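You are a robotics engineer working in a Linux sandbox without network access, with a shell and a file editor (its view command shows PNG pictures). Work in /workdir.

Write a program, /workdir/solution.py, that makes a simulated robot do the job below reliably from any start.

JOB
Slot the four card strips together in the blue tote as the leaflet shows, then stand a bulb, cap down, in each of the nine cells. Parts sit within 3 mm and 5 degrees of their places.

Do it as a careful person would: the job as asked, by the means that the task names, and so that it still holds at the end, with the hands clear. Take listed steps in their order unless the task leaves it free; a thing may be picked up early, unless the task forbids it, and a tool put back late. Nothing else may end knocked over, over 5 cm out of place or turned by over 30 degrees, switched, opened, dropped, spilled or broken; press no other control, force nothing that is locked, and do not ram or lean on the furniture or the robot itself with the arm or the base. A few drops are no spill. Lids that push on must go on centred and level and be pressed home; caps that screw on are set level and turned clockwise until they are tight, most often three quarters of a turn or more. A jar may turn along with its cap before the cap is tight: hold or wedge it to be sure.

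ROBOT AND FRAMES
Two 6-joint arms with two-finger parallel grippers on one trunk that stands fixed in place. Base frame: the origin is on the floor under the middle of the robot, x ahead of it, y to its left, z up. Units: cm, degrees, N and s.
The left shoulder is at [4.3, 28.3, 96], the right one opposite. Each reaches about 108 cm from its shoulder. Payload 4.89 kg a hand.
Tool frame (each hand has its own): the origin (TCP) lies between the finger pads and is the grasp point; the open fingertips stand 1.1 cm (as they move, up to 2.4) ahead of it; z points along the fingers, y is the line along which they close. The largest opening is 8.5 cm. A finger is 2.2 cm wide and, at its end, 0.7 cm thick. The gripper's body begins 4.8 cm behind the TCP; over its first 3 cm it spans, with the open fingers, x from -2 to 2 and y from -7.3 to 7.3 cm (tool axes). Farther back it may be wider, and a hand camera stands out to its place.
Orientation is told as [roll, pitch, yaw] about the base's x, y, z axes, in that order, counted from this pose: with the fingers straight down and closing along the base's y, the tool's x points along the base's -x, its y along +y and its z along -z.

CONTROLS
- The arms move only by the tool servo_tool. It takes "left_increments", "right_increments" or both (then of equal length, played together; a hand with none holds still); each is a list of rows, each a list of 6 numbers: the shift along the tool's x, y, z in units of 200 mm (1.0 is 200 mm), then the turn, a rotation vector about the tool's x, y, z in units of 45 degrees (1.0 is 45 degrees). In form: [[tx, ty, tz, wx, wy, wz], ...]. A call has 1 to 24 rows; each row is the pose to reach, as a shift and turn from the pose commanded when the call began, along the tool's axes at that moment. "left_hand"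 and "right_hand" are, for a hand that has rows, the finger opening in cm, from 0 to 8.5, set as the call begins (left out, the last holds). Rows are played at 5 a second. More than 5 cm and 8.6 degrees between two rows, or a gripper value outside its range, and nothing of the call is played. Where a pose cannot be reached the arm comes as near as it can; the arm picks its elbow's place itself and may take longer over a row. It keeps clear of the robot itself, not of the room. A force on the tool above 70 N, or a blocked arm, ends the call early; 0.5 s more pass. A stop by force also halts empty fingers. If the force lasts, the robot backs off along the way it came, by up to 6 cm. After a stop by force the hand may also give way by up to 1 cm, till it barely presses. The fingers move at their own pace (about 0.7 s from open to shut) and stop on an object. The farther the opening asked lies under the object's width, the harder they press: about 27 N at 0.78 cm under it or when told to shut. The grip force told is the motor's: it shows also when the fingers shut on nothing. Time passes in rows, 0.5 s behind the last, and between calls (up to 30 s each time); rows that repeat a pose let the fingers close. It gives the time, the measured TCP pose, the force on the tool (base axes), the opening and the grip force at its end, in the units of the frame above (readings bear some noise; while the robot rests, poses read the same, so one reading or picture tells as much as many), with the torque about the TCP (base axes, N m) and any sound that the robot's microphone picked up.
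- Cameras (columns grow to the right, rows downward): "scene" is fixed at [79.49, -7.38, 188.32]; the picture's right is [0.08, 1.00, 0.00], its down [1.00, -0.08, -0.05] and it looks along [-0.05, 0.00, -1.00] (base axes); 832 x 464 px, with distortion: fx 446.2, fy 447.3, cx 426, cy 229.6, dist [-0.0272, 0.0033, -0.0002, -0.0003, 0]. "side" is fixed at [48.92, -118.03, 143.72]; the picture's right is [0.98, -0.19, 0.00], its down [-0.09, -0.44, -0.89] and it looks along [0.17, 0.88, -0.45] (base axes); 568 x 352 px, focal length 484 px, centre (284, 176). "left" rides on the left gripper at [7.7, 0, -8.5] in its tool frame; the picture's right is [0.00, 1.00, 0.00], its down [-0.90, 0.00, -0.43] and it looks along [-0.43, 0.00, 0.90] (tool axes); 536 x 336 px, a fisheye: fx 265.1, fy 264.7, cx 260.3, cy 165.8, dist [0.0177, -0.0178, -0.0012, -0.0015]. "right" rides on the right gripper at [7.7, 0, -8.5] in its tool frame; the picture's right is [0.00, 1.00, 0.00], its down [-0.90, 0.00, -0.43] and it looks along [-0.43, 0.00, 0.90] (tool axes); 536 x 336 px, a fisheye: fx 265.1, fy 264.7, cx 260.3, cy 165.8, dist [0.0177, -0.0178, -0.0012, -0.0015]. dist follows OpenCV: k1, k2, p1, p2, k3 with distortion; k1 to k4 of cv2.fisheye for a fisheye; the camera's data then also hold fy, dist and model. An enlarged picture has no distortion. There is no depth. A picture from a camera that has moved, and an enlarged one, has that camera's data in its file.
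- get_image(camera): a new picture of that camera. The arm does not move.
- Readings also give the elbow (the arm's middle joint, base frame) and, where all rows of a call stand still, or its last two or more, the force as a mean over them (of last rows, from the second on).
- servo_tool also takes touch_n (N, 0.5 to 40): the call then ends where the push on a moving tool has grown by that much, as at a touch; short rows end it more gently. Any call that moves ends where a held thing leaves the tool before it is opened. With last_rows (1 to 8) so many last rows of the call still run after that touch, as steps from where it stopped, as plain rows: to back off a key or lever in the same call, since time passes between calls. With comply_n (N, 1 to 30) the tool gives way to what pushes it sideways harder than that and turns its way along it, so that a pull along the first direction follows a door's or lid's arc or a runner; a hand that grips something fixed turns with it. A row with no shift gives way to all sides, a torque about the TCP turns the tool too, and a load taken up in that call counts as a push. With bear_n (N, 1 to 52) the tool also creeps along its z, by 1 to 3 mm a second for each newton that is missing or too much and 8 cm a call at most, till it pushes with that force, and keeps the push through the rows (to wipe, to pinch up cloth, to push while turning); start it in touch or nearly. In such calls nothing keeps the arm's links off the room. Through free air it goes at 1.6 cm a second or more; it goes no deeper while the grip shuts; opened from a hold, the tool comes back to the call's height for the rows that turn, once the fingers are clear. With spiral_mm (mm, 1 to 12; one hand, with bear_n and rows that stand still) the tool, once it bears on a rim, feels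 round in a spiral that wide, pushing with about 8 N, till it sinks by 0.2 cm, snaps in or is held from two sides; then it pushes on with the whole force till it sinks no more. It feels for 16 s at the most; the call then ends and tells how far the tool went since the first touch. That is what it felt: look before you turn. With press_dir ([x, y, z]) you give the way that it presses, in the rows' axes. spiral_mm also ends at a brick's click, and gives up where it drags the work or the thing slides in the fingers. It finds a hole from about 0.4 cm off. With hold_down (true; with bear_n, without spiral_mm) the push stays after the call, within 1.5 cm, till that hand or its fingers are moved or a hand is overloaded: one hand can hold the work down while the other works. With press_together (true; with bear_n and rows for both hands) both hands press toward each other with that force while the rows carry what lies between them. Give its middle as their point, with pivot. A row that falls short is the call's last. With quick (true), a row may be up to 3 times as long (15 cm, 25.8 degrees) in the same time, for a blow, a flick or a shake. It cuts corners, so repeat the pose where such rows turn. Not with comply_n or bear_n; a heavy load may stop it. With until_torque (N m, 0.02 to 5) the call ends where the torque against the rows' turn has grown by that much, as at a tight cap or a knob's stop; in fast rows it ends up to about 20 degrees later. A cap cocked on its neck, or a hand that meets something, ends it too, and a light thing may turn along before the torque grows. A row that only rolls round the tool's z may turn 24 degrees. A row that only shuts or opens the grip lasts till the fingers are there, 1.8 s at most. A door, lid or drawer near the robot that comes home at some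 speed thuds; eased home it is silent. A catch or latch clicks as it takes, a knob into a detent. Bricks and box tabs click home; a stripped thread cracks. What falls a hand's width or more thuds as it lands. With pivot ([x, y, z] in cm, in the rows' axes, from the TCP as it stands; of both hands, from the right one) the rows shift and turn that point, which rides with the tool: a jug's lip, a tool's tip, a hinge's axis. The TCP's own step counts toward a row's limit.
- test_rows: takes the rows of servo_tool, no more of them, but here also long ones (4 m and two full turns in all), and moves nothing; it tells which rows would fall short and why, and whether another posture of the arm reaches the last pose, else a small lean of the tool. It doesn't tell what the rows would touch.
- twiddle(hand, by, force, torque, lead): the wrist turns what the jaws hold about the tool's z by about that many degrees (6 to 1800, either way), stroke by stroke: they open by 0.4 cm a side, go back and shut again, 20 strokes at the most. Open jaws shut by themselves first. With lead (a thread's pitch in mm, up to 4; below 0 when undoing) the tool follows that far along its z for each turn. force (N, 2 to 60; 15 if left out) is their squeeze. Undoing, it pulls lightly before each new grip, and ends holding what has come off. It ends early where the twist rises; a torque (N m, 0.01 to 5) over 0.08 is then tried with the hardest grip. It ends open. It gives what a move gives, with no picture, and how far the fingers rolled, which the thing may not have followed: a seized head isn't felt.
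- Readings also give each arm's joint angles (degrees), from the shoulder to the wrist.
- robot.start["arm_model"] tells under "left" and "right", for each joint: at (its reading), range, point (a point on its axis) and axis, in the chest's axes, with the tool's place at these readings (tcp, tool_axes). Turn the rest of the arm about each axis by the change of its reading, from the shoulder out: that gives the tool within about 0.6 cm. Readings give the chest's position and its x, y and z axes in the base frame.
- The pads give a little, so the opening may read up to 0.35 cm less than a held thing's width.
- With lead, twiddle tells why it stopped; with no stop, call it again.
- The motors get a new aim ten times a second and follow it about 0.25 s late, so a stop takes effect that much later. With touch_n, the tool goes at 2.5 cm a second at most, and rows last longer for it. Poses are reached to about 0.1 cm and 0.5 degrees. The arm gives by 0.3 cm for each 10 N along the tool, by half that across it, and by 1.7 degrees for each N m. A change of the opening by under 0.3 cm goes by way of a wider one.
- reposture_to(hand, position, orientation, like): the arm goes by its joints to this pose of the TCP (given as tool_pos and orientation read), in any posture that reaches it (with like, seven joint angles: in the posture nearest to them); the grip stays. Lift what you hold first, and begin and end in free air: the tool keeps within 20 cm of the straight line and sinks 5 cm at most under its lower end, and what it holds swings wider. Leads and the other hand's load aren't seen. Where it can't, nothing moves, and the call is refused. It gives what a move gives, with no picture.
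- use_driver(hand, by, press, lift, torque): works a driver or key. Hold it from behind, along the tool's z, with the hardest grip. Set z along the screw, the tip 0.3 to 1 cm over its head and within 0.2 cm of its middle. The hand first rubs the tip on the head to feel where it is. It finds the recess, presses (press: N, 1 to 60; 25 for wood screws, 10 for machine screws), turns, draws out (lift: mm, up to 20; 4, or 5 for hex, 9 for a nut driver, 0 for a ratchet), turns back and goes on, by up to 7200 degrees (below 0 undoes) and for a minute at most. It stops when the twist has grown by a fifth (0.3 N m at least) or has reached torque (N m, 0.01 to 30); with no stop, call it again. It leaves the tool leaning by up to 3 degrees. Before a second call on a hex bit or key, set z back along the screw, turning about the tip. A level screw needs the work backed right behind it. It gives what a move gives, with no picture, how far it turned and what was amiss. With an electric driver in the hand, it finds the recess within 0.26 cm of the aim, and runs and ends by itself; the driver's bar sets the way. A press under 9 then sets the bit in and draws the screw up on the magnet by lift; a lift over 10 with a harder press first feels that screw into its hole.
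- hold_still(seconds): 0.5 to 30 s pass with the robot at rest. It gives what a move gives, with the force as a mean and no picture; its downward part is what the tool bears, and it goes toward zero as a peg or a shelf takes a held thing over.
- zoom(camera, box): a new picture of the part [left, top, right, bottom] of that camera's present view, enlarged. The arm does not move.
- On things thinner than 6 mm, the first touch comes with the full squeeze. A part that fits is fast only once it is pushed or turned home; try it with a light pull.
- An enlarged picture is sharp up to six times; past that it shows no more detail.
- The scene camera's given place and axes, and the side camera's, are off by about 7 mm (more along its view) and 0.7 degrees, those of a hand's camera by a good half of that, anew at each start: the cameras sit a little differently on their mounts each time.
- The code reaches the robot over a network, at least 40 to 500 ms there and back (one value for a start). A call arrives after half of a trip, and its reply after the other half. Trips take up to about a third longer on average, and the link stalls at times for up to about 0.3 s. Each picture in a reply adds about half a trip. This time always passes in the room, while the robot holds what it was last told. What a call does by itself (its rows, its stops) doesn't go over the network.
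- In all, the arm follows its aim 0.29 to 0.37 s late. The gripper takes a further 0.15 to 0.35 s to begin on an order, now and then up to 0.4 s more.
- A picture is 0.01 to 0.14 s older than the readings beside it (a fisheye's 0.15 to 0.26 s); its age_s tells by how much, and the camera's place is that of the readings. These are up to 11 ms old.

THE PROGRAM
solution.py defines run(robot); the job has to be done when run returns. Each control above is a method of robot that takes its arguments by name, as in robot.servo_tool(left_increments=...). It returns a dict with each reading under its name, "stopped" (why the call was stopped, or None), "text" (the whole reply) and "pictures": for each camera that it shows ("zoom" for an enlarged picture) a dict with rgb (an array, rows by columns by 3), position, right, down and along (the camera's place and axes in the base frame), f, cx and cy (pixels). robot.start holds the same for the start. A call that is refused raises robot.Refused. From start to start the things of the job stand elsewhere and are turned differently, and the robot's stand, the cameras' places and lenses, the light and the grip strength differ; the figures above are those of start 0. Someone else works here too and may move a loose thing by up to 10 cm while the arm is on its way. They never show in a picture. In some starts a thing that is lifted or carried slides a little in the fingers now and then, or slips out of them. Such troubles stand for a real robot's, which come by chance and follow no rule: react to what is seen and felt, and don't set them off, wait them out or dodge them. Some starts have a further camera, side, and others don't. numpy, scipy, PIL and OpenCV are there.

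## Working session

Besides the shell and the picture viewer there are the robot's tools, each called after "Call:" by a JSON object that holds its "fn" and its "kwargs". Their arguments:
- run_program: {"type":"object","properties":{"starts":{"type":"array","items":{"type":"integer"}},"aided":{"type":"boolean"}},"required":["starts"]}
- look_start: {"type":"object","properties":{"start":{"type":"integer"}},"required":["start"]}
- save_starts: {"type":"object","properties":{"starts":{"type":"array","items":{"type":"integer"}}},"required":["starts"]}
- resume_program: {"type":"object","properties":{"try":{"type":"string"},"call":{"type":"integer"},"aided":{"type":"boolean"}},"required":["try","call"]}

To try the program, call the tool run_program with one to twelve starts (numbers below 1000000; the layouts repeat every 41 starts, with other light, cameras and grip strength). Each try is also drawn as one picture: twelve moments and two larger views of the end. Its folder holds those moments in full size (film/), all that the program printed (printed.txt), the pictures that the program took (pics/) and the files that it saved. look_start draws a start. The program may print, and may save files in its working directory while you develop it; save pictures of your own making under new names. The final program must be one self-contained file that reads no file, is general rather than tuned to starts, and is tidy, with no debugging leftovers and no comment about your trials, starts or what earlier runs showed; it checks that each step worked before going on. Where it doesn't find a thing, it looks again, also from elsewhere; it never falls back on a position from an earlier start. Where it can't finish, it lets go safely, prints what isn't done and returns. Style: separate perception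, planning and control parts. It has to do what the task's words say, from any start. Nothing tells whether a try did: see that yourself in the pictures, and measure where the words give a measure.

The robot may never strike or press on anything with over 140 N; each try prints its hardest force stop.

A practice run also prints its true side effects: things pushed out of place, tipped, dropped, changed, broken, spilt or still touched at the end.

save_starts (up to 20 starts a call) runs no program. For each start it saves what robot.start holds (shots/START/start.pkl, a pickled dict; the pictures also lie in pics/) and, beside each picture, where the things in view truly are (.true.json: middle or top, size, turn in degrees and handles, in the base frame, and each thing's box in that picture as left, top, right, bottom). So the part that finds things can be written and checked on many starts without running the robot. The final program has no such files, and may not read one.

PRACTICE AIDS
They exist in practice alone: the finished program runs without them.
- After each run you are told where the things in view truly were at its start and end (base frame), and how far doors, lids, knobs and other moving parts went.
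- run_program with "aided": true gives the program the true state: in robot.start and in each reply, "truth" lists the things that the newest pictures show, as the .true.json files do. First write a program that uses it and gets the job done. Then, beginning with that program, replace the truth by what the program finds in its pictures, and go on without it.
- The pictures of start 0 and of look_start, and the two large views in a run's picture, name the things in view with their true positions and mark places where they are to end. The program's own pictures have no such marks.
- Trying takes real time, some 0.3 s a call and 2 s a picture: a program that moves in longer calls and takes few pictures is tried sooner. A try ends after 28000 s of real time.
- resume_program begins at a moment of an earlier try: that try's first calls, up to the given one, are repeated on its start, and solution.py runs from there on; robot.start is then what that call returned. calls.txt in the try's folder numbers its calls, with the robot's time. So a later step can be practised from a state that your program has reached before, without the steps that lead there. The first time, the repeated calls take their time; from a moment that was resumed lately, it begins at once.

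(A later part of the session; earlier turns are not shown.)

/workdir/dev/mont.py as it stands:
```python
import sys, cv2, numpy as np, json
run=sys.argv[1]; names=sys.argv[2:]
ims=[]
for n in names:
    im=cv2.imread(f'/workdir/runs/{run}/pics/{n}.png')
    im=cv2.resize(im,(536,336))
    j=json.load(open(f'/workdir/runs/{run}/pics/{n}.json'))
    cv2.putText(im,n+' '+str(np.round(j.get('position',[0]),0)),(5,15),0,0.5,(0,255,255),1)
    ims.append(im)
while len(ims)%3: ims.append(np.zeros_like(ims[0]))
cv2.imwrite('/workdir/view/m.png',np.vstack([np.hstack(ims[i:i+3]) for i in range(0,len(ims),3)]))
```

```bash
cd /workdir; cat src/f_plans.py
```

```text
# ======================================================================================
# Planning: the world, and how to take things and put them
# ======================================================================================

class World:
    """What is known of the things on the table."""

    def __init__(self):
        self.tote = self.carrier = self.holder = self.leaflet = None
        self.strips, self.bulbs = [], []
        self.grooves, self.cells = set(), set()
        self.table = self.spots = np.zeros((0, 3))
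        self.surveyed = False

    def leaflet_solids(self):
        return self.leaflet.solids() if self.leaflet else Solids()

    def all_strips(self):
        return self.strips + [Strip(key[0], self.tote.groove(key)) for key in sorted(self.grooves)]

    def all_bulbs(self):
        return self.bulbs + [Bulb(self.tote.seat(cell)) for cell in sorted(self.cells)]

    def contents(self, without=None, bulbs=True):
        """The solids of the strips and bulbs, loose or home."""
        things = self.all_strips() + (self.all_bulbs() if bulbs else [])
        return sum((thing.solids() for thing in things if thing is not without), Solids())

    def things(self, without=None, bulbs=True):
        stands = filter(None, (self.tote, self.carrier, self.holder, self.leaflet))
        return sum((thing.solids() for thing in stands), self.contents(without, bulbs))

    def solids(self, without=None, bulbs=True):
        """The table and all that is on it."""
        return self.things(without, bulbs) + Solids([box([42, -150, 60], [200, 150, TABLE])])

    def less(self, strip):
        """The world as it will be once a strip is taken away."""
        other = copy.copy(self)
        other.strips = [one for one in self.strips if one is not strip]
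        return other

    def lookalikes(self, colour, bulbs=True):
        """The solids of the known things that may look like a strip of this colour."""
        things = [strip for strip in self.all_strips() if strip.colour == colour] + [self.holder, self.leaflet]
        return sum((thing.solids() for thing in things + (self.all_bulbs() if bulbs else []) if thing), Solids())

    def from_edge(self, points):
        """How far within the table's edges points lie, up to 9 cm."""
        return 9 - spatial.cKDTree(self.spots[:, :2]).query(points[..., :2])[0]

    def missing_strips(self):
        """How many strips of each colour are neither home nor found."""
        return (collections.Counter(key[0] for key in Tote.GROOVES if key not in self.grooves)
                - collections.Counter(strip.colour for strip in self.strips))

    def move_tote(self, found):
        """Take over a new pose of the tote, whose two ends look alike."""
        if self.tote and found.pose[:3, 0] @ self.tote.pose[:3, 0] < 0:
            found.pose = found.pose @ turn(Z, 180)
        self.tote = found

    def remove(self, thing):
        (self.strips if isinstance(thing, Strip) else self.bulbs).remove(thing)

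    def add_bulb(self, bulb):
        """Note a bulb as filling a cell, or as loose."""
        for cell in Tote.CELLS:
            if gap(bulb.pose, self.tote.seat(cell)) < 0.45 and bulb.lean() < 4.5:
                self.cells.add(cell)
                return
        self.bulbs.append(bulb)

    def sort_bulbs(self, bulbs):
        self.bulbs, self.cells = [], set()
        for bulb in bulbs:
            self.add_bulb(bulb)

    def left_to_do(self):
        counts = ((len(Tote.GROOVES) - len(self.grooves), 'strips to slot in'),
                  (len(Tote.CELLS) - len(self.cells), 'cells to fill'))
        return ' and '.join(f'{count} {what}' for count, what in counts if count)

    def obstacles(self, without=None):
        """Until all things are found, a layer as high as any of them covers the table."""
        layer = [] if self.surveyed else [box([42, -150, TABLE], [200, 150, TABLE + 9.5])]
        return self.solids(without) + Solids(layer)

    def open_grooves(self):
        """The grooves whose turn it is: the white strips go in before the brown ones."""
        left = [key for key in Tote.GROOVES if key not in self.grooves]
        return [key for key in left if key[0] == left[0][0]]

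    def vacant(self, tray, clearance, without):
        """The cells of a tray that no loose bulb is in or over."""
        loose = sum((bulb.solids() for bulb in self.bulbs if bulb is not without), Solids())
        return [cell for cell in tray.CELLS
                if loose.distance(place(tray.seat(cell)) + np.outer([-4, 0, 4], Z)).min() > clearance]

    def open_cells(self, without):
        """The empty cells, the farthest first, so that a leaning hand passes over empty ones."""
        return sorted((cell for cell in self.vacant(self.tote, 2.5, without) if cell not in self.cells),
                      key=lambda cell: -np.linalg.norm(place(self.tote.seat(cell)) - shoulder('right')))

    def free_sockets(self, hand, without):
        """The carrier's empty sockets, the nearest first."""
        return sorted(self.vacant(self.carrier, 3.5, without) if self.carrier else [],
                      key=lambda cell: np.linalg.norm(place(self.carrier.seat(cell)) - shoulder(hand)))

    def free_spots(self, hand, near, without=None):
        """Clear places on the table within easy reach, the nearest first."""
        reach = np.linalg.norm((self.spots - shoulder(hand))[:, :2], axis=1)
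        clear = np.min([self.things(without).distance(self.spots + Z * z) for z in (1, 6)], axis=0)
        cost = np.linalg.norm(self.spots - near, axis=1) / 10 - 1.5 * clear + np.abs(reach - 70) / 8
        good = np.flatnonzero((clear > 7) & (reach > 50) & (reach < 86))
        return self.spots[good][best_apart(shift(self.spots[good]), -cost[good], 5, 9.0)]


Pinch = collections.namedtuple('Pinch', 'opening span slack')  # slack: how much sooner the tips may meet a support
Take = collections.namedtuple('Take', 'hand thing grasp pinch')
Put = collections.namedtuple('Put', 'tray key poses')
Nudge = collections.namedtuple('Nudge', 'hand tool way bears')

FACES, EDGES = Pinch(3.0, Strip.THICK, 0.0), Pinch(7.4, Strip.HEIGHT, 0.9)
GLOBE, TIGHT_GLOBE = Pinch(6.5, 2 * Bulb.RADIUS, 0.0), Pinch(5.7, 2 * Bulb.RADIUS, 0.0)
STEM = Pinch(3.5, 2.85, 0.0)
STRIP_RELEASE, BULB_RELEASE = 1.8, 5.25
BACK_OFF = 8.0


def held(thing, tool):
    """A thing in the frame of the tool that holds it, where the pads have centred and squared it."""
    pose = inverse(tool) @ thing.pose
    if isinstance(thing, Bulb):
        x = unit(np.cross(Y, pose[:3, 2]))
        return thing.at(frame(np.c_[x, np.cross(pose[:3, 2], x), pose[:3, 2]], place(pose)))
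    across = pose[:3, np.argmax(np.abs(pose[1, :3]))]
    across = across * np.sign(across[1])
    pose = shift(Z) @ turn(unit(np.cross(across, Y)), angle(across, Y)) @ shift(-Z) @ pose
    return thing.at(frame(pose[:3, :3], place(pose) * [1, 0, 1]))


def freeing_lift(thing, solids):
    """How far a thing has to be lifted to be clear of what it stood in."""
    lifts, balls = np.arange(3.0, 8.5), thing.balls()
    gaps = (solids.distance(apply(shift(np.outer(lifts, Z)) @ thing.pose, balls[:, :3])) - balls[:, 3]).min(1)
    return lifts[np.argmax(gaps > 0.4)]


def take_room(hand, tools, pinch, solids, lift):
    """The least room for open fingers that come up to each pose along their axis, shut, and then lift."""
    steps = np.stack([backed(tools, distance) for distance in (pinch.slack, 1.5, 3.5, BACK_OFF)])
    gaps = room(hand, steps, hand_balls(pinch.opening), solids)
    gaps[-1] -= 1.0
    shutting = np.vstack([finger_balls(opening) for opening in (pinch.span, (pinch.span + pinch.opening) / 2)])
    gaps[0] = np.minimum(gaps[0], room(hand, steps[0], shutting, solids) + 0.2)
    return np.where(reachable(hand, tools) & reachable(hand, lifted(tools, lift), 0.2), gaps.min(0), -9.0)


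def put_room(hand, tools, opening, solids, rise):
    """The least room for fingers that come straight down to each pose, open, and draw back."""
    steps = np.stack([lifted(tools, up) for up in (0, 1.2, 3, rise)] + [backed(tools, back) for back in (1.2, 4)])
    return room(hand, steps, hand_balls(opening), solids).min(0)


def plan_set_down(hand, load, start, world):
    """Poses of the tool in which its load just meets a clear place of the table, the best first."""
    balls, turns = rider_balls(0, load)[-len(load.balls()):], tool_turns((0, 20, 40))
    drop = (apply(turns, balls[:, :3])[..., 2] - balls[:, 3]).min(1)
    spots = world.free_spots(hand, place(start))
    poses = (shift(spots[:, None] - np.outer(drop, Z)) @ turns).reshape(-1, 4, 4)
    gaps = room(hand, lifted(poses, 1.5), rider_balls(WIDE_OPEN, load), world.solids())
    poses = poses[reachable(hand, poses) & (gaps > 1)]
    return poses[np.argsort(place(poses)[:, 2] + angle(poses[:, :3, 2], -Z) / 20 + 0.3 * effort(hand, start, poses))]


# ---- strips

def face_grasps(leans, offsets, depth=3.35, roll=0):
    """Tool poses in a strip's frame that pinch its faces, with the fingertips so deep below its top edge."""
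    return np.array([shift([offset, 0, (Strip.HEIGHT - depth) / 2]) @ turn(X, roll) @ turn(Y, lean) @ turn(Z, yaw)
                     for offset, lean, yaw in itertools.product(offsets, leans, (0, 180))]
                    ) @ backed(DOWN, fingertip(0) - depth / 2)


def edge_grasps(lean, offsets):
    """Tool poses in a strip's frame that reach just past one of its faces and span its width."""
    return np.array([shift(offset * X) @ turn(X, side) @ turn(Y, lean) @ turn(Z, yaw)
                     for offset, side, yaw in itertools.product(offsets, (90, -90), (0, 180))]
                    ) @ backed(DOWN, fingertip(EDGES.opening) - 0.6)


def slides_freely(strip, way, solids):
    """Whether a strip can be shifted this way without running into anything."""
    shares = np.linspace(0, 1, int(np.linalg.norm(way) / 0.2) + 2)
    gaps = solids.distance(apply(shift(np.outer(shares, way)) @ strip.pose, strip.grid(0.4, inset=0.7)), 0.5)
    return np.sum(np.any(gaps[1:] < -0.05, axis=0) & (gaps[0] > 0.25)) < 3


def insertion(strip, groove, end):
    """The poses by which a strip enters its grooves, from hovering to home.

    It has hardly any play along its length. So one corner goes in first, well short of its wall,
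    and is then laid against the wall, which leaves all the play to the other corner."""
    corner = np.array([end * strip.half[0], 0, -strip.half[2]])
    rim = Tote.HEIGHT - Tote.FLOOR
    steps = [(-0.25, rim + 4.0, 5), (-0.25, rim - 1.2, 5), (0.13, rim - 1.2, 5), (0.22, rim - 1.2, 0),
             (0.04, rim - 1.5, 0), (0.04, 0, 0)]
    return np.array([groove @ shift(corner + [end * out, 0, up]) @ turn(Y, end * pitch) @ shift(-corner)
                     for out, up, pitch in steps])


def plan_strip_put(hand, load, start, world):
    """The best way into an open groove for a held strip, and its cost; or None."""
    puts = [Put(world.tote, key, insertion(load, world.tote.groove(key) @ turn(Z, flip), end))
            for key in world.open_grooves() if key[0] == load.colour for flip in (0, 180) for end in (-1, 1)]
    if not puts:
        return None
    tools = np.array([put.poses for put in puts]) @ inverse(load.pose)
    steps = np.concatenate([tools, backed(tools[:, -1:], 4)], axis=1)
    gaps = room(hand, steps, hand_balls(STRIP_RELEASE), world.solids())
    reach = np.array([np.linalg.norm(place(put.poses[-1]) - shoulder(hand)) for put in puts])
    costs = (0.1 * effort(hand, start, tools[:, 0]) - 0.1 * reach + angle(-tools[:, -1, :3, 2], Z) / 25
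             + np.maximum(2 - joints(hand, tools)[1].min(1), 0))
    costs[gaps.min(1) < 0.25] = np.inf
    return (puts[np.argmin(costs)], costs.min()) if np.isfinite(costs.min()) else None


def plan_strip_take(strips, starts, world):
    """The best way to take one of the strips such that the same hand can put it in; or None."""
    free, options = [strip for strip in strips if slides_freely(strip, 7 * Z, world.solids(strip))], []
    for leans, offsets in (((0, 10, -10), (0,)), ((20, -20, 30, -30, 40, -40), (0,)),
                           ((0, 15, -15, 30, -30), (-1.5, 1.5, -7, 7))):
        grasps = np.concatenate([face_grasps(leans, offsets, depth) for depth in (4.0, 3.35)])
        for strip, hand in itertools.product(free, HANDS):
            tools = strip.pose @ grasps
            gaps = take_room(hand, tools, FACES, world.solids(strip), 6.0)
            for k in np.flatnonzero(gaps > 0.25):
                put = plan_strip_put(hand, strip.at(inverse(grasps[k])), tools[k], world.less(strip))
                if put:
                    cost = put[1] + 0.1 * effort(hand, starts[hand], tools[k]) + 0.02 * gap(strip.pose, world.tote.pose)
                    cost += np.maximum(2 - joints(hand, tools[k])[1], 0) - 0.03 * SIDE[hand] * place(strip.pose)[1]
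                    options.append((cost + place(grasps[k])[2], Take(hand, strip, grasps[k], FACES)))
        if options:
            return min(options, key=lambda option: option[0])[1]
    return None


def plan_hand_over(giver, load, span, starts, world):
    """The pose in which a hand holds a strip out, and a grasp by which the other can put it in; or None."""
    taker, solids = opposite(giver), world.solids()
    grasps = face_grasps((0, 15, -15, 30, -30), (0, 1.5, -1.5, 7, -7))
    fingers, own = hand_balls(FACES.opening), Solids(balls=hand_balls(min(span + 2, WIDE_OPEN)))
    apart = (own.distance(apply(load.pose @ grasps, fingers[:, :3])) - fingers[:, 3]).min(1)
    puts = [plan_strip_put(taker, load.at(inverse(grasp)), starts[taker], world) if clear > 1.2 else None
            for grasp, clear in zip(grasps, apart)]
    usable = [k for k, put in enumerate(puts) if put]
    if not usable:
        return None
    grasps, grasp_costs = grasps[usable], np.array([puts[k][1] for k in usable]) - 0.5 * np.minimum(apart[usable], 4)
    spots = table_grid(8.0, TABLE + 19, (56, -16), (89, 25))
    offers = (shift(spots)[:, None] @ tool_turns((15, 30, 45, 60, 75), 24)).reshape(-1, 4, 4)
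    offers = offers[reachable(giver, offers, 2) & reachable(giver, backed(offers, BACK_OFF))]
    tools = (offers @ load.pose)[:, None] @ grasps
    beneath = place(offers @ load.pose) * [1, 1, 0] + (TABLE + 5) * Z
    offer_costs = ((angle(offers[:, :3, 2], -Z) / 40) ** 2 + 0.1 * effort(giver, starts[giver], offers)
                   - 0.15 * world.things().distance(beneath, 13.0) - 0.6 * np.minimum(world.from_edge(beneath), 7.5))
    costs = offer_costs[:, None] + grasp_costs + (angle(tools[..., :3, 2], -Z) / 40) ** 2
    costs[~reachable(taker, tools, 2)] = np.inf
    for k, j in zip(*np.unravel_index(np.argsort(costs, axis=None)[:3000:5], costs.shape)):
        riders = rider_balls(span, load)
        if np.isfinite(costs[k, j]) and room(giver, offers[k], riders, solids) > 3:
            others = Solids(balls=body_balls(giver, np.stack([offers[k], backed(offers[k], 6)]), hand_balls(span)))
            if take_room(taker, tools[k, j], FACES, solids + others, 0.0) > 1.2:
                return offers[k], grasps[j]
    return None


def rescues(strip, world, least_room):
    """All the ways to get hold of a strip that lies or leans anyhow, the firmest and roomiest first."""
    if not slides_freely(strip, 7 * Z, world.solids(strip)):
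        return []
    leans, offsets = (0, 20, -20, 40, -40), (0, 1.5, -1.5, 7, -7, 9.5, -9.5)
    kinds = [(FACES, turn(X, over) @ face_grasps(leans, offsets, depth, roll), over / 120 + abs(roll) / 25 + 3 / depth)
             for over in (0, 180) for depth in (3.35, 2.0, 1.1) for roll in (0, 25, -25)]
    kinds += [(EDGES, edge_grasps(lean, (6.5, -6.5, 8.5, -8.5, 10, -10, 0)), 2.5 + abs(lean) / 12)
              for lean in (0, 15, -15, 30, -30)]
    options = []
    for (pinch, grasps, cost), hand in itertools.product(kinds, HANDS):
        grasps = grasps[(strip.pose @ grasps)[:, 2, 2] < -0.2]
        tools = strip.pose @ grasps
        gaps = take_room(hand, tools, pinch, world.solids(strip), 6.0)
        costs = cost - np.minimum(gaps, 1.0) + (angle(tools[:, :3, 2], -Z) / 50) ** 2 + np.abs(place(grasps)[:, 0]) / 12
        options += [(costs[k], Take(hand, strip, grasps[k], pinch)) for k in np.flatnonzero(gaps > least_room)]
    return [take for _, take in sorted(options, key=lambda option: option[0])]


def plan_strip_rescue(strip, starts, world):
    """The best way to take a stray strip such that it can be put in, at once or by the other hand; or None."""
    rest = world.less(strip)
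    for take in rescues(strip, world, 0.25)[:12]:
        tool = strip.pose @ take.grasp
        load, then = held(strip, tool), {**starts, take.hand: tool}
        if plan_strip_put(take.hand, load, tool, rest) or plan_hand_over(take.hand, load, take.pinch.span, then, rest):
            return take
    return None


def nudge_points(strip, way):
    """Where fingertips come down to shift a strip this way, and whether they bear on what is there:
    behind its rear edge, or else on its face if it lies flat."""
    points = apply(strip.pose, strip.grid(0.4))
    offsets = points - place(strip.pose)
    aside = np.abs(offsets @ np.cross(Z, way))
    behind = points[np.argmin(offsets @ way + 0.3 * aside + 99 * (aside > 1))] - 1.7 * way
    spots = [(behind - depth * Z, False) for depth in (1.2, 0.6) if behind[2] - depth > TABLE + 0.4]
    spots += [(behind * [1, 1, 0] + TABLE * Z, True)] if behind[2] < TABLE + 1.2 else []
    return spots + ([(place(strip.pose), True)] if abs(strip.pose[2, 1]) > 0.96 else [])


def plan_stroke(strip, way, distance, world):
    """How the shut fingertips shift a strip this far in a direction; or None."""
    solids, turns = world.solids(strip), tool_turns((0, 15, 30)) @ backed(np.eye(4), fingertip(0))
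    options = []
    for (spot, bears), hand in itertools.product(nudge_points(strip, way), HANDS):
        on_face = np.array_equal(spot, place(strip.pose))
        stroke = (distance + (0 if on_face else 0.8)) * way
        tools = lifted(shift(spot) @ turns, 0.7 * bears)
        coming = np.stack([lifted(tools, rise) for rise in (0, 2, 4, BACK_OFF)])
        going = shift(np.outer(np.linspace(0, 1, 10), stroke))[:, None] @ tools
        gaps = np.minimum(room(hand, coming, hand_balls(0), solids if on_face else world.solids()).min(0),
                          room(hand, going, hand_balls(0), solids).min(0))
        costs = (4 * on_face + angle(tools[:, :3, 2], -Z) / 12 - 2 * np.minimum(gaps, 1)
                 - 2 * np.abs(tools[:, :3, 0] @ way))
        options += [(costs[k], Nudge(hand, tools[k], stroke, bears)) for k in np.flatnonzero(gaps > 0.25)]
    return min(options, key=lambda option: option[0])[1] if options else None


def plan_nudge(strip, world, earlier):
    """How to shift a strip to where it can be taken, or else to where it has more room; or None.

    What was tried earlier at this place is left out."""
    rest = world.less(strip)
    tried = [way for middle, way in earlier if np.linalg.norm(middle - place(strip.pose)) < 1.0]
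    ways = [way for way in apply(turn(Z, heading(strip.pose)), circle(8))
            if all(angle(way, other) > 20 for other in tried)]

    def moved(way, distance):
        return strip.at(shift(distance * way) @ strip.pose)

    def clearance(one):
        return rest.things().distance(apply(one.pose, one.grid(2.0)), 6.0).mean()

    moves = [(way, distance) for distance in (3.0, 5.0, 7.5, 11.0, 15.0) for way in ways
             if world.from_edge(place(strip.pose) + distance * way) > 5
             and slides_freely(strip, distance * way, rest.solids())]
    moves.sort(key=lambda move: move[1] + 3 * abs(np.sin(np.radians(2 * angle(move[0], strip.pose[:3, 0])))))
    freeing = (move for move in moves if rescues(moved(*move), rest, 0.3))
    roomier = sorted((move for move in moves if clearance(moved(*move)) > clearance(strip) + 0.2),
                     key=lambda move: -clearance(moved(*move)))
    return next(filter(None, (plan_stroke(strip, *move, world) for move in itertools.chain(freeing, roomier))), None)


# ---- bulbs

# For each kind of place that a bulb may be put in: how far the fingers may lean from its axis.
BULB_LEANS = {'cell': (0, 10, 20, 30, 38),
              'stand': (0, 15, 30, 40, 48, 54, 59, 64, 70),
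              'lay': (80, 65, 95, 50, 110, 125)}


def bulb_holds(kind, least_room):
    """The pinches by which a bulb may be taken: how far below the globe's middle, and how far the TCP stays behind."""
    if least_room > 0:
        return [(GLOBE, 0.0, 1.25), (TIGHT_GLOBE, 0.0, 1.25)] + [(STEM, 4.4, 1.7)] * (kind == 'lay')
    return [(TIGHT_GLOBE, 0.0, 1.25), (TIGHT_GLOBE, 0.0, 1.7)] + [(STEM, 3.9, 2.0)] * (kind == 'lay')


def bulb_targets(kind, hand, near, world, without):
    """For each place of this kind: its tray, its cell, and the poses that a bulb may have there."""
    if kind == 'cell':
        yaws = np.add.outer([0, 90, 180, 270], [33, 38, 43, 47, 52, 57]).ravel()
        return [(world.tote, cell, world.tote.seat(cell) @ turn(Z, yaws)) for cell in world.open_cells(without)]
    spots, yaws = world.free_spots(hand, near, without), turn(Z, np.arange(0, 360, 15))
    if kind == 'stand':
        return ([(world.carrier, cell, world.carrier.seat(cell) @ yaws) for cell in world.free_sockets(hand, without)]
                + [(None, None, shift(spot + Z * Bulb.FOOT) @ yaws) for spot in spots])
    targets = []
    for spot in spots:
        outward = np.degrees(np.arctan2(*(spot - shoulder(hand))[1::-1])) - 12 * SIDE[hand]
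        lying = turn(Z, outward + np.array([-20, 0, 20]))[:, None] @ turn(Y, -78) @ turn(Z, np.array([0, 180]))
        targets.append((None, None, shift(spot + Z * Bulb.RADIUS) @ lying.reshape(-1, 4, 4)))
    return targets


def plan_bulb_put(kind, hand, load, start, world, without=None, first=False):
    """The best way to put a held bulb in a cell, or to stand or lay it elsewhere; or None."""
    solids, in_cell = world.solids(without), kind == 'cell'
    for tray, cell, poses in bulb_targets(kind, hand, place(start), world, without)[:1 if first else None]:
        tools, rise = poses @ inverse(load.pose), 9.0 if in_cell else 5.5
        gaps = put_room(hand, tools, BULB_RELEASE if in_cell else GLOBE.opening, solids, rise)
        costs = 0.1 * effort(hand, start, tools) - 6 * np.minimum(gaps, 0.3 if in_cell else 1.5)
        costs += np.maximum(1.5 - joints(hand, lifted(tools, rise))[1], 0)
        costs[gaps < (0.0 if in_cell else 0.8)] = np.inf
        if np.isfinite(costs.min()):
            best = poses[np.argmin(costs)]
            return Put(tray, cell, np.stack([lifted(best, rise), best]))
    return None


def plan_bulb_take(bulb, kind, starts, world, least_room, first=False):
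    """The best way to take a bulb such that the same hand can put it in a place of this kind; or None."""
    solids, yaws = world.solids(bulb), turn(Z, np.arange(0, 360, 10))
    hands = sorted(HANDS, key=lambda hand: np.linalg.norm(place(bulb.pose) - shoulder(hand)) + 12 * SIDE[hand])
    for size, hand in itertools.product(BULB_LEANS[kind], hands):
        options = []
        for lean, (pinch, below, behind) in itertools.product({size, -size}, bulb_holds(kind, least_room)):
            grasps = shift(-below * Z) @ yaws @ backed(turn(Y, lean) @ DOWN, behind)
            tools = bulb.pose @ grasps
            gaps = take_room(hand, tools, pinch, solids, 3.0)
            costs = 0.1 * effort(hand, starts[hand], tools) + 2 * np.abs(tools[:, 2, 1])
            costs -= np.minimum(gaps, 1.5) + pinch.opening
            costs[gaps < least_room] = np.inf
            if np.isfinite(costs.min()):
                options.append((costs.min(), Take(hand, bulb, grasps[np.argmin(costs)], pinch)))
        for _, take in sorted(options, key=lambda option: option[0]):
            tool = bulb.pose @ take.grasp
            if plan_bulb_put(kind, hand, held(bulb, tool), tool, world, bulb, first):
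                return take
    return None


def plan_next_bulb(starts, world):
    """How to take the next bulb, straight to a cell where that can be done.

    Those that lean in the tote come first, then lying ones and far ones."""
    bulbs = sorted(world.bulbs, key=lambda bulb: -bulb.lean() - np.linalg.norm(place(bulb.pose) - shoulder('right')))
    ways = (('cell', True), ('cell', False), ('stand', False), ('lay', False))
    for inside in (True, False):
        group = [bulb for bulb in bulbs if world.tote.covers(place(bulb.pose)) == inside]
        for least_room, (kind, first), bulb in itertools.product((0.6, 0.2, -0.1), ways, group):
            take = plan_bulb_take(bulb, kind, starts, world, least_room, first)
            if take:
                return take
    return None
```

```bash
cd /workdir; cat src/i_handling.py
```

```text
# ======================================================================================
# Control: taking and putting
# ======================================================================================

class Handler:
    """Takes things and puts them, and checks each step."""

    def __init__(self, rig):
        self.rig, self.world = rig, rig.world

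    def take(self, take):
        rig, world, arm, thing = self.rig, self.world, self.rig.arms[take.hand], take.thing
        arm.grip(take.pinch.opening)
        rig.travel(arm, backed(thing.pose @ take.grasp, BACK_OFF))
        if rig.heard_fall() or not still_there(thing, [rig.look(arm.hand)], world.solids(thing)):
            world.remove(thing)
            raise Setback('the thing to be taken is no longer in its place')
        rig.make_way(arm, (thing.pose @ take.grasp)[None])
        world.remove(thing)
        self.close_in(arm, take)
        if isinstance(thing, Bulb):
            arm.load.sure = thing.lean() < 5
        arm.move(raised(arm.hand, arm.aim, place(arm.aim)[2] + freeing_lift(thing, world.solids())), step=1.0)

    @staticmethod
    def close_in(arm, take):
        """Come up to a thing along the fingers, and seize it."""
        tool = take.thing.pose @ take.grasp
        arm.move(backed(tool, 5))
        if arm.move(tool, step=0.5, rest=1, touch=4 if take.pinch.slack else 10):
            if gap(arm.pose, tool) > take.pinch.slack:
                raise Setback('the fingers met something on their way')
            arm.move(backed(arm.aim, 0.25), rest=1)
        arm.seize(take.thing, take.pinch)

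    def nudge(self, nudge):
        """Shift a strip with the shut fingertips."""
        arm = self.rig.arms[nudge.hand]
        arm.grip(0.0)
        self.rig.travel(arm, lifted(nudge.tool, BACK_OFF))
        self.rig.make_way(arm, np.stack([nudge.tool, shift(nudge.way) @ nudge.tool]))
        arm.move(lifted(nudge.tool, 3))
        touched = arm.move(lifted(nudge.tool, -1.5 * nudge.bears), step=0.3, touch=3)
        if touched != nudge.bears or gap(arm.pose, nudge.tool) > 1.5:
            raise Setback('the fingertips did not come down as planned')
        stroke = between(arm.aim, shift(nudge.way) @ arm.aim, 22)
        if nudge.bears:
            arm.play(stroke, bear_n=3, press_dir=(-arm.aim[2, :3]).tolist())
        else:
            arm.play(stroke, touch_n=5)
        arm.move(lifted(arm.aim, BACK_OFF))

    def see_load(self, arm, views):
        """See how the load sits in the fingers."""
        thing, support = refit_held(arm.carried(), arm.pose, views, self.world.solids())
        if support < 0.4:
            raise Setback('the held thing was not seen clearly')
        arm.load = thing.at(inverse(arm.pose) @ thing.pose) if isinstance(thing, Strip) else held(thing, arm.pose)

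    def hand_over(self, giver):
        """Pass a strip to the other hand, which takes it by its top edge."""
        rig, taker = self.rig, giver.partner
        for _ in range(3):
            plan = plan_hand_over(giver.hand, giver.load, giver.pinch.span, rig.aims(), self.world)
            if plan is None:
                self.set_down(giver)
                raise Setback('the strip can be neither put in nor passed on')
            offer, grasp = plan
            rig.travel(giver, offer)
            expected = giver.carried().pose @ grasp
            self.see_load(giver, rig.watch(giver, place(giver.carried().pose), offer[None]))
            if is_near(giver.carried().pose @ grasp, expected, 1.0, 8):
                taker.grip(FACES.opening)
                rig.travel(taker, backed(giver.carried().pose @ grasp, BACK_OFF))
                self.close_in(taker, Take(taker.hand, giver.carried(), grasp, FACES))
                giver.release(min(giver.pinch.span + 2, WIDE_OPEN))
                giver.draw_back(BACK_OFF)
                return
        raise Setback('the held thing does not stay still in the fingers')

    def set_down(self, arm):
        """Lower the load onto a clear place of the table, or else onto whatever is beneath it, and let go."""
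        poses = plan_set_down(arm.hand, arm.load, arm.aim, self.world)
        if len(poses):
            self.rig.travel(arm, lifted(poses[0], 5))
        balls = arm.load.balls()
        bottom = (apply(arm.carried().pose, balls[:, :3])[:, 2] - balls[:, 3]).min()
        arm.move(lifted(arm.aim, TABLE - 1 - bottom), step=0.5, touch=3)
        arm.release(arm.pinch.opening)
        arm.draw_back(BACK_OFF, step=1.0)

    def check_load(self, arm, put, anew):
        """See how the load sits in the fingers and where its tray stands. Returns the put, brought up to date."""
        tools = put.poses @ inverse(arm.load.pose)
        middle = apply(arm.pose @ arm.load.pose, arm.load.balls()[:, :3]).mean(0)
        coming = np.concatenate([tools, backed(tools[-1:], BACK_OFF)])
        views = self.rig.watch(arm, middle - Z, coming, anew)
        if isinstance(arm.load, Bulb) and (anew or not arm.load.sure):
            across = np.cross(arm.carried().pose[:3, 2], middle - place(views[-1].pose))
            views += filter(None, [self.rig.look_along(across, arm, middle - Z, coming)])
        self.see_load(arm, views)
        if put.tray is None:
            return put
        before = put.tray.pose
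        if fit(put.tray, views, flat(0.3, 0.7), (0.8, 0.4, 0.2, 0.12), self.world.contents() + self.rig.loads()) < 0.45:
            put.tray.pose = before
            raise Setback('a tray is no longer in its place')
        return put._replace(poses=put.tray.pose @ inverse(before) @ put.poses)

    def hover(self, arm, plan, anew):
        """Bring the load over its place until a check finds it there. Returns the put."""
        for attempt in range(4):
            put = plan()
            if put is None:
                raise Setback('there is no way to put the held thing')
            self.rig.travel(arm, put.poses[0] @ inverse(arm.load.pose))
            put = self.check_load(arm, put, anew and not attempt)
            if is_near(arm.carried().pose, put.poses[0], 0.6, 4):
                return put
        raise Setback('the held thing does not stay still in the fingers')

    def put_strip(self, arm):
        world = self.world

        def plan():
            found = plan_strip_put(arm.hand, arm.load, arm.aim, world)
            return found and found[0]

        for attempt in range(4):
            put = self.hover(arm, plan, attempt > 0)
            if self.insert_strip(arm, put.poses @ inverse(arm.load.pose)):
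                break
        else:
            raise Setback('the strip does not go into its grooves')
        strip = arm.load.at(put.poses[-1])
        arm.release(STRIP_RELEASE)
        arm.draw_back(BACK_OFF)
        if not is_home(strip, self.rig.watch(arm, place(strip.pose) + 2 * Z, arm.aim[None]), world.solids()):
            raise Setback('the strip is not home')
        world.grooves.add(put.key)

    @staticmethod
    def insert_strip(arm, tools):
        """Lead the strip into its grooves. Where it catches, lift it out again and return False."""
        arm.move(tools[0])
        if not arm.move(tools[1], step=0.4, touch=5):
            arm.move(*tools[2:4], step=0.2)
            arm.move(tools[4], lifted(tools[5], -0.3), step=0.4, touch=12)
            if place(arm.pose - tools[5])[2] < 0.4:
                return True
        arm.move(lifted(arm.aim, place(tools[0] - arm.aim)[2]), step=1.0)
        return False

    def put_bulb(self, arm):
        world = self.world

        def plan():
            puts = (plan_bulb_put(kind, arm.hand, arm.load, arm.aim, world) for kind in BULB_LEANS)
            return next(filter(None, puts), None)

        for attempt in range(4):
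            put = self.hover(arm, plan, attempt > 0)
            if self.seat_bulb(arm, *put.poses @ inverse(arm.load.pose), attempt):
                break
        else:
            raise Setback('the bulb does not go into its place')
        bulb = arm.load.at(put.poses[-1])
        arm.release(BULB_RELEASE if put.tray is world.tote else GLOBE.opening)
        arm.draw_back(2, step=0.6)
        arm.draw_back(BACK_OFF - 2)
        if not still_there(bulb, [self.rig.look(arm.hand)], world.solids()):
            raise Setback('the bulb did not stay where it was put')
        world.add_bulb(bulb)

    @staticmethod
    def seat_bulb(arm, top, home, attempt):
        """Lower the bulb until it bears on the floor. Where its cap meets a socket's rim, try just beside;
        if that fails too, lift it out again and return False."""
        arm.move(top)
        if not arm.move(lifted(home, 3.0), step=0.5, touch=5):
            for offset in np.vstack([np.zeros(3), 0.13 * apply(turn(Z, 45 * attempt), circle(4))]):
                aim = shift(offset) @ home
                if offset.any():
                    arm.move(lifted(aim, 2.9), step=0.5)
                touched = arm.move(lifted(aim, -0.6), step=0.25, touch=3)
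                height = place(arm.pose - home)[2]
                if touched and height < 0.35:
                    return True
                if not 1.6 < height < 2.8:
                    break
        arm.move(lifted(arm.aim, place(top - arm.aim)[2]), step=1.0)
        return False
```

```bash
cd /workdir; cat dev/lib.py dev/rec.py dev/trace.py dev/lg.sh dev/why.py; python3 - <<'E'
import json
t=json.load(open('shots/32/pics/000_scene.true.json'))
print(type(t)); 
for x in (t if isinstance(t,list) else t.get('things',t)): print(str(x)[:150])
E
```

```text
"""Load the source parts into one namespace, plus helpers for looking at data."""
import glob,pickle,json,sys,time
for _f in sorted(glob.glob('/workdir/src/*.py')): exec(compile(open(_f).read(),_f,'exec'))
sys.path.insert(0,'/workdir/dev'); sys.path.insert(0,'/workdir')
from mont import mont
np.set_printoptions(precision=2,suppress=True,linewidth=170)
def start(s): return pickle.load(open(f'/workdir/shots/{s}/start.pkl','rb'))
def truth(s):
    out=[]
    for f in glob.glob(f'/workdir/shots/{s}/pics/*.true.json'):
        for t in json.load(open(f))['things']:
            if not any(o['name']==t['name'] and o['centre']==t['centre'] for o in out): out.append(t)
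    return out
def draw(view,things,k=2,blockers=None,crop=True,coarse=False,pad=25):
    im=cv2.resize((view.rgb[...,::-1]*255).clip(0,255).astype(np.uint8),None,fx=k,fy=k,interpolation=cv2.INTER_CUBIC); U=[]
    for t in things:
        if not hasattr(t,'outline'): continue
        p,n,c=visible_outline(t,view,blockers or Solids(),coarse)
        for u in (view.project(p)+.5)*k-.5: cv2.circle(im,tuple((u*8).round().astype(int)),8,(0,0,255),-1,cv2.LINE_AA,3); U.append(u)
    if crop and U:
        a=np.maximum(np.min(U,0)-pad*k,0).astype(int); b=(np.max(U,0)+pad*k).astype(int); im=im[a[1]:b[1],a[0]:b[0]].copy()
    return im
def draw_balls(im,view,balls,k=1,col=(0,0,255)):
    for b in balls:
        u=(view.project(b[:3])+.5)*k-.5; r=b[3]/view.pixel(b[:3])*k
        if np.abs(u).max()<5000 and r<2000: cv2.circle(im,tuple(u.round().astype(int)),int(r),col,1,cv2.LINE_AA)
    return im
def bgr(view,k=1): return cv2.resize((view.rgb[...,::-1]*255).clip(0,255).astype(np.uint8),None,fx=k,fy=k,interpolation=cv2.INTER_CUBIC)
import os
def named(T,n): return [t for t in T if n in t['name']]
def calls(run): return pickle.load(open(f'/workdir/runs/{run}/calls.pkl','rb'))
def arms_of(reply):
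    class R: start=reply
    return {h:Arm(R,h) for h in HANDS}
def views_of(run):
    """All pictures of a recorded run: (tag, camera, view, truth, call index), and the mounts."""
    log=calls(run); mounts={c:np.zeros(6) for c in log[0][2]['pictures']}; out=[]; last=log[0][2]
    for i,(n,k,r,tag) in enumerate(log):
        if 'left_tool_pos' in r: last=r
        if n in ('get_image','zoom'):
            c=k['camera']; v=View(r['pictures'][c if n=='get_image' else 'zoom'],mounts[c]); A=arms_of(last)
            v.blockers=A['left'].solids()+A['right'].solids(); v.tag,v.cam,v.truth,v.i,v.arms,v.zoomed=tag,c,r.get('truth'),i,A,n=='zoom'; out.append(v)
    return out,mounts
RUNS=[f'008_start{s}' for s in (0,2,3,7,10,11,12,14)]
def calibrated(run):
    V,M=views_of(run); sc=[v for v in V if v.tag=='scene']; tv=[v for v in V if v.tag=='tote']
    tote=find_tote(sc)
    fit(tote,tv,flat(3,3),(2.5,1.5,1,.5),mounts=[M['left'],M['right']],mount_spread=[.3]*6)
    sup=fit(tote,tv,flat(1,1),(.4,.25,.15,.1),mounts=[M['left'],M['right']],mount_spread=[.4]*6)
    sup2=fit(tote,[v for v in V if v.tag in('scene','scene_bulbs')],np.zeros(6),(3,2,1,.5,.3,.2),mounts=[M['scene']],mount_spread=[.7,.7,1.2,.7,.7,.7])
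    return V,M,tote,sup,sup2
def show(ims,cols=2,w=700):
    ims=[np.rot90(i).copy() if i.shape[0]>1.6*i.shape[1] else i for i in ims]; mont(ims,'/workdir/view/m.png',cols,w)
def unplain(p):
    if p is None: return None
    return Strip(p[1],p[2].copy(),*p[3:]) if p[0]=='Strip' else globals()[p[0]](p[2].copy())
def cases(run,kind):
    log=calls(run); C,_=pickle.load(open(f'/workdir/runs/{run}/cases.pkl','rb')); out=[]
    for k,i,t,tool,vs,b in C:
        if k!=kind: continue
        V=[]; T=[]
        for j,cam,m,bx,bl in vs:
            r=log[j][2]; v=View(r['pictures'].get('zoom') or r['pictures'][cam],m); v.blockers=Solids(bx,bl); v.i,v.cam=j,cam; V.append(v); T+=r.get('truth') or []
        out.append((i,unplain(t),tool,V,Solids(*b),T))
    return out
def states(run): return pickle.load(open(f'/workdir/runs/{run}/cases.pkl','rb'))[1]
def world_of(st):
    w=World()
    for k,p in st['things'].items(): setattr(w,k,unplain(p))
    w.strips=[unplain(p) for p in st['strips']]; w.bulbs=[unplain(p) for p in st['bulbs']]; w.grooves,w.cells,w.spots,w.surveyed=set(st['grooves']),set(st['cells']),st['spots'],st['surveyed']; return w
def views_in(run,a,b):
    """Views of calls a..b with the mounts of the next snapshot."""
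    log=calls(run); S=states(run); st=next((s for s in S if s['i']>=b),S[-1]); out=[]; last=log[0][2]
    for i,(n,k,r,tag) in enumerate(log[:b+1]):
        if 'left_tool_pos' in r: last=r
        if n in ('get_image','zoom') and i>=a:
            c=k['camera']; v=View(r['pictures'][c if n=='get_image' else 'zoom'],st['mounts'].get(c,np.zeros(6))); A=arms_of(last)
            v.blockers=A['left'].solids()+A['right'].solids(); v.cam,v.truth,v.i=c,r.get('truth'),i; out.append(v)
    return out,world_of(st)
def table_from(spots):
    g=table_grid(2.0,TABLE); return g[np.linalg.norm(g[:,None,:2]-spots[:,:2],axis=2).min(1,initial=99)<10.1]
_world_of=world_of
def world_of(st):
    w=_world_of(st); w.table=table_from(w.spots); return w


# ---- development recorder ----
import pickle as _pk, time as _time, traceback as _tb
class Rec:
    def __init__(s, robot):
        s.r = robot; s.start = robot.start; s.Refused = robot.Refused; s.log = [('start', {}, dict(robot.start), '')]; s.tag = ''; s.truth = robot.start.get('truth'); s.t = 0
    def __getattr__(s, name):
        def call(**k):
            r = getattr(s.r, name)(**k); s.log.append((name, k, dict(r), s.tag)); s.t = r.get('t', s.t)
            if r.get('truth'): s.truth = r['truth']
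            return r
        return call
    def now(s): return len(s.log) - 1, s.t
    def save(s): _pk.dump(s.log, open('calls.pkl', 'wb'))
np.set_printoptions(precision=2, suppress=True, linewidth=160)


# ---- development tracing ----
import functools as _ft, sys as _sys
_LOG = []; _REC = [None]
def _now(): return _REC[0].now() if _REC[0] else (0, 0)
def _say(*a):
    _LOG.append('%3d %6.1f ' % _now() + ' '.join(str(x) for x in a))
def _true_of(thing):
    T = (_REC[0].truth if _REC[0] else None) or []
    if isinstance(thing, Strip): name, c = thing.colour + ' partition', place(thing.pose)
    elif isinstance(thing, Bulb): name, c = 'pearl', place(thing.pose) - 1.97 * thing.pose[:3, 2]
    else: name, c = {'Tote': 'tote', 'Carrier': 'carrier', 'Holder': 'holder', 'Leaflet': 'xx'}[type(thing).__name__], place(thing.pose) + Z * {'Tote': 2.8, 'Carrier': 1.4}.get(type(thing).__name__, 1.3)
    T = [t for t in T if name in t['name']]
    if not T: return ''
    t = min(T, key=lambda t: np.linalg.norm(np.array(t['centre']) - c))
    return f"err {c - t['centre']} true yaw {t['yaw']} tilt {t.get('tilt')}"
def _show(thing):
    if thing is None: return 'None'
    return f"{getattr(thing, 'colour', type(thing).__name__)} {place(thing.pose)} yaw {heading(thing.pose):.1f} tilt {angle(thing.pose[:3, 2], Z):.1f} {_true_of(thing)}"
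def _wrap(owner, name, before=None, after=None):
    f = owner[name] if isinstance(owner, dict) else getattr(owner, name)
    @_ft.wraps(f)
    def g(*a, **k):
        if before: before(*a, **k)
        t = _time.process_time()
        try: r = f(*a, **k)
        except Setback as e:
            if not getattr(e, 'said', 0): _say('SETBACK in', name, e); e.said = 1
            raise
        if after: after(r, *a, **k)
        if _time.process_time() - t > 4 and isinstance(owner, dict): _say('   slow', name, round(_time.process_time() - t, 1))
        return r
    if isinstance(owner, dict): owner[name] = g
    else: setattr(owner, name, g)
def _world(r, self):
    w = self.world
    _say('SURVEY grooves', sorted(w.grooves), 'cells', len(w.cells), 'bulbs', len(w.bulbs), 'strips', len(w.strips))
    for t in [w.tote, w.carrier, w.holder] + w.strips + w.bulbs: _say('    ', _show(t), '' if getattr(t, 'sure', True) else 'unsure')
_G = globals()
_wrap(Scout, 'survey', after=_world)
_wrap(Scout, 'look_closer', after=lambda r, s, b: _say('closer', _show(b)))
_wrap(Handler, 'take', before=lambda s, t: _say('TAKE', t.hand, _show(t.thing), place(t.grasp), 'tool tilt %.0f lean %.0f open %.1f' % (angle(-(t.thing.pose @ t.grasp)[:3, 2], Z), angle(-t.grasp[:3, 2], Z), t.pinch.opening)))
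_wrap(Handler, 'put_strip', after=lambda r, s, a: _say('PUT strip', sorted(s.world.grooves)))
_wrap(Handler, 'put_bulb', after=lambda r, s, a: _say('PUT bulb', len(s.world.cells)))
_wrap(Handler, 'check_load', after=lambda r, s, a, p, n: _say('  check', type(p.tray).__name__, p.key, 'off', untwist(inverse(r.poses[0]) @ a.carried().pose), 'tray moved', place(r.poses[-1] - p.poses[-1])))
_wrap(_G, 'refit_held', after=lambda r, t, *a: _say('  held %.2f' % r[1], untwist(inverse(t.pose) @ r[0].pose), _show(r[0])))
_wrap(_G, 'still_there', after=lambda r, t, *a: _say('  there', r, _show(t)))
_wrap(Arm, 'follow', after=lambda r, s, path, step=4, rest=0, touch=None: _say('   follow', s.hand, 'touched' if r else 'free', 'left', place(path[-1] - s.pose), 'F', s.force) if touch else None)
_wrap(Job, 'step')
for _n in ('find_bulbs', 'plan_next_bulb', 'plan_strip_take', 'find_racked_strips', 'plan_strip_rescue', 'plan_route', 'plan_nudge'): _wrap(_G, _n)
_wrap(_G, 'find_stray_strip', after=lambda r, c, m, v, w: _say('  stray', c, m, [x.i for x in v], _show(r[0]) if r[1] > .55 else 'None', '%.2f' % r[1]))
_wrap(_G, 'plan_hand_over', after=lambda r, g, load, *a: _say('  hand over', g, r and (place(r[0]), 'tilts %.0f %.0f' % (angle(r[0][:3, 2], -Z), angle((r[0] @ load.pose @ r[1])[:3, 2], -Z)), place(r[1]))))
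_wrap(Handler, 'nudge', before=lambda s, d: _say('NUDGE', d.hand, place(d.tool), d.way, d.bears, 'tilt %.0f' % angle(d.tool[:3, 2], -Z)))
_wrap(Handler, 'hand_over', after=lambda r, s, g: _say('HANDED'))
_wrap(Handler, 'set_down', before=lambda s, a: _say('SET DOWN'))
_wrap(Arm, 'seize', after=lambda r, s, t, p: _say('  seized', s.width))
_fit = fit
def fit(thing, views, *a, **k):
    p = thing.pose; r = _fit(thing, views, *a, **k); who = _sys._getframe(1).f_code.co_name
    if who not in ("refit_held_bulb", "refit_held_strip", 'find_bulbs', 'refit_held', 'find_tote', 'calibrate', '<genexpr>', 'locate_stands', '<lambda>', '<listcomp>', 'settle_strip', 'find_holder'): _say('   fit', who, type(thing).__name__, '%.2f' % r, untwist(inverse(p) @ thing.pose))
    return r
_run = run
def run(robot):
    rec = _REC[0] = robot if isinstance(robot, Rec) else Rec(robot)
    try: _run(rec)
    except _Stop as e: _say('STOP', e); print('STOP', e)
    except Exception: _LOG.append(_tb.format_exc()); print(_tb.format_exc()[-600:])
    if rec is not robot:
        rec.save(); open('log.txt', 'w').write('\n'.join(_LOG) + '\n')
    print('calls %d t %.0f' % rec.now())
_CASES = []; _STATES = []
def _plain(t): return None if t is None else (type(t).__name__, getattr(t, 'colour', None), t.pose.copy(), getattr(t, 'stray', False))
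def _views(vs): return [(v.i, v.cam, v.mount.copy(), v.blockers.boxes, v.blockers.balls) for v in vs]
def _tagview(r, s, picture, camera): r.i, r.cam = _now()[0], camera
_wrap(Rig, 'view', after=_tagview)
_wrap(_G, 'refit_held', before=lambda t, tool, vs, b: _CASES.append(('held', _now()[0], _plain(t), tool, _views(vs), (b.boxes, b.balls))))
_wrap(_G, 'still_there', before=lambda t, vs, b: _CASES.append(('there', _now()[0], _plain(t), None, _views(vs), (b.boxes, b.balls))))
def _snap(job):
    w = job.world
    return dict(i=_now()[0], things={k: _plain(getattr(w, k)) for k in ('tote', 'carrier', 'holder', 'leaflet')}, strips=[_plain(t) for t in w.strips], bulbs=[_plain(t) for t in w.bulbs],
                grooves=set(w.grooves), cells=set(w.cells), spots=w.spots, surveyed=w.surveyed, mounts={k: m.copy() for k, m in job.rig.mounts.items()},
                arms={h: (a.aim, a.opening, _plain(a.load)) for h, a in job.rig.arms.items()})
class _Stop(Exception): pass
def _before_step(job):
    _STATES.append(_snap(job)); S = [l[11:] for l in _LOG if 'SETBACK' in l]
    if len(S) > 2 and len(set(S[-3:])) == 1 and not any('PUT' in l for l in _LOG[[k for k, l in enumerate(_LOG) if 'SETBACK' in l][-3]:]): raise _Stop('same setback three times')
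_wrap(Job, 'step', before=_before_step)
_save = Rec.save
def _save_all(s): _save(s); _pk.dump((_CASES, _STATES), open('cases.pkl', 'wb'))
Rec.save = _save_all
_wrap(_G, 'is_home', before=lambda t, vs, b: _CASES.append(('home', _now()[0], _plain(t), None, _views(vs), (b.boxes, b.balls))))
_T0 = _time.time()
def _cap(job):
    if _time.time() - _T0 > 2700 and type(_REC[0].r).__name__ != 'Tape': raise _Stop('real time cap')
_wrap(Job, 'step', before=_cap)
#!/bin/bash
# short view of a run's log: lg.sh RUN [first line] [last line]
grep -E "TAKE|SETBACK|DROP|NUDGE|HANDED|PUT|STOP|SET DOWN|stray|seized|SURVEY|Error|hand over" /workdir/runs/$1/log.txt | sed -E 's/true yaw [-0-9.]+ //; s/ +/ /g; s/\[[0-9, ]+\] //' | cut -c1-${W:-165} | sed -n "${2:-1},${3:-200}p"
"""What moved around each setback, by the truth of an aided try."""
from lib import *
import re
for run in sys.argv[1:]:
    L=calls(run); log=open(f'/workdir/runs/{run}/log.txt').read().split('\n')
    for k,l in enumerate(log):
        if 'SETBACK' not in l: continue
        i=int(l.split()[0]); take=[x for x in log[:k] if 'TAKE' in x][-1]; hand=take.split()[3]
        at=np.array([float(x) for x in re.search(r'\[(.*?)\]',take).group(1).split()]); name='pearl' if 'Bulb' in take else 'partition'
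        print(run,l[:70],'|',' '.join(take.split()[2:9]), take[take.index('tool tilt'):])
        last=None
        for j in range(max(i-7,1),i+1):
            r=L[j][2]; T=named(r.get('truth') or [],name)
            if not T: continue
            t=min(T,key=lambda t:np.linalg.norm(t['centre']-at)); now=(t['centre'],t.get('tilt'))
            if now!=last or 'thud' in r.get('text','') or j==i-1: print('    ',j,L[j][0],r.get(hand+'_tool_pos'),r.get(hand+'_gripper_width'),now,'thud'*('thud' in r.get('text','')))
            last=now
<class 'dict'>
{'name': 'divider tote', 'centre': [66.3, -5.5, 76.8], 'size': [24.8, 23.0, 5.6], 'yaw': -119.0, 'tilt': 0, 'foot_top_z': [74.0, 79.6], 'box': [368, 2
{'name': 'white partition strip', 'centre': [76.6, 30.6, 78.1], 'size': [23.8, 0.3, 6.6], 'yaw': 8.0, 'tilt': 0, 'foot_top_z': [74.8, 81.4], 'box': [2
{'name': 'brown partition strip', 'centre': [77.3, 25.6, 78.1], 'size': [22.0, 0.3, 6.6], 'yaw': 8.0, 'tilt': 0, 'foot_top_z': [74.8, 81.4], 'box': [2
{'name': 'white partition strip', 'centre': [78.0, 20.7, 78.1], 'size': [23.8, 0.3, 6.6], 'yaw': 8.0, 'tilt': 0, 'foot_top_z': [74.8, 81.4], 'box': [2
{'name': 'brown partition strip', 'centre': [78.8, 15.7, 78.1], 'size': [22.0, 0.3, 6.6], 'yaw': 8.0, 'tilt': 0, 'foot_top_z': [74.8, 81.4], 'box': [2
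{'name': 'pearl bulb', 'centre': [88.9, -30.8, 76.0], 'size': [4.9, 4.9, 8.8], 'yaw': -56.0, 'tilt': 78, 'foot_top_z': [72.3, 79.8], 'box': [445, 144,
{'name': 'pearl bulb', 'centre': [80.5, -38.8, 79.0], 'size': [4.9, 4.9, 8.8], 'yaw': 164.0, 'tilt': 0, 'foot_top_z': [74.6, 83.4], 'box': [496, 150, 
{'name': 'pearl bulb', 'centre': [91.9, -45.6, 78.4], 'size': [4.9, 4.9, 8.8], 'yaw': 129.0, 'tilt': 0, 'foot_top_z': [74.0, 82.8], 'box': [491, 104, 
{'name': 'pearl bulb', 'centre': [87.7, -13.9, 78.4], 'size': [4.9, 4.9, 8.8], 'yaw': 143.0, 'tilt': 0, 'foot_top_z': [74.0, 82.8], 'box': [394, 182, 
{'name': 'pearl bulb', 'centre': [84.0, -54.6, 78.4], 'size': [4.9, 4.9, 8.8], 'yaw': 31.0, 'tilt': 0, 'foot_top_z': [74.0, 82.8], 'box': [538, 110, 5
{'name': 'pearl bulb', 'centre': [74.4, -57.2, 78.4], 'size': [4.9, 4.9, 8.8], 'yaw': 163.0, 'tilt': 0, 'foot_top_z': [74.0, 82.8], 'box': [568, 133, 
{'name': 'pearl bulb', 'centre': [63.5, -54.1, 78.4], 'size': [4.9, 4.9, 8.8], 'yaw': 160.0, 'tilt': 0, 'foot_top_z': [74.0, 82.8], 'box': [586, 173, 
{'name': 'pearl bulb', 'centre': [56.8, -33.2, 76.0], 'size': [4.9, 4.9, 8.8], 'yaw': 82.0, 'tilt': 79, 'foot_top_z': [71.8, 80.2], 'box': [530, 243, 
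{'name': 'pearl bulb', 'centre': [69.0, -38.2, 79.0], 'size': [4.9, 4.9, 8.8], 'yaw': 86.0, 'tilt': 0, 'foot_top_z': [74.6, 83.4], 'box': [523, 188, 5
{'name': 'bulb carrier', 'centre': [72.5, -35.5, 75.4], 'size': [21.6, 21.6, 2.8], 'yaw': -90.0, 'tilt': 0, 'foot_top_z': [74.0, 76.8], 'box': [451, 1
{'name': 'strip holder', 'centre': [77.7, 23.1, 75.3], 'size': [19.0, 10.0, 2.6], 'yaw': -82.0, 'tilt': 0, 'foot_top_z': [74.0, 76.6], 'box': [250, 27
```

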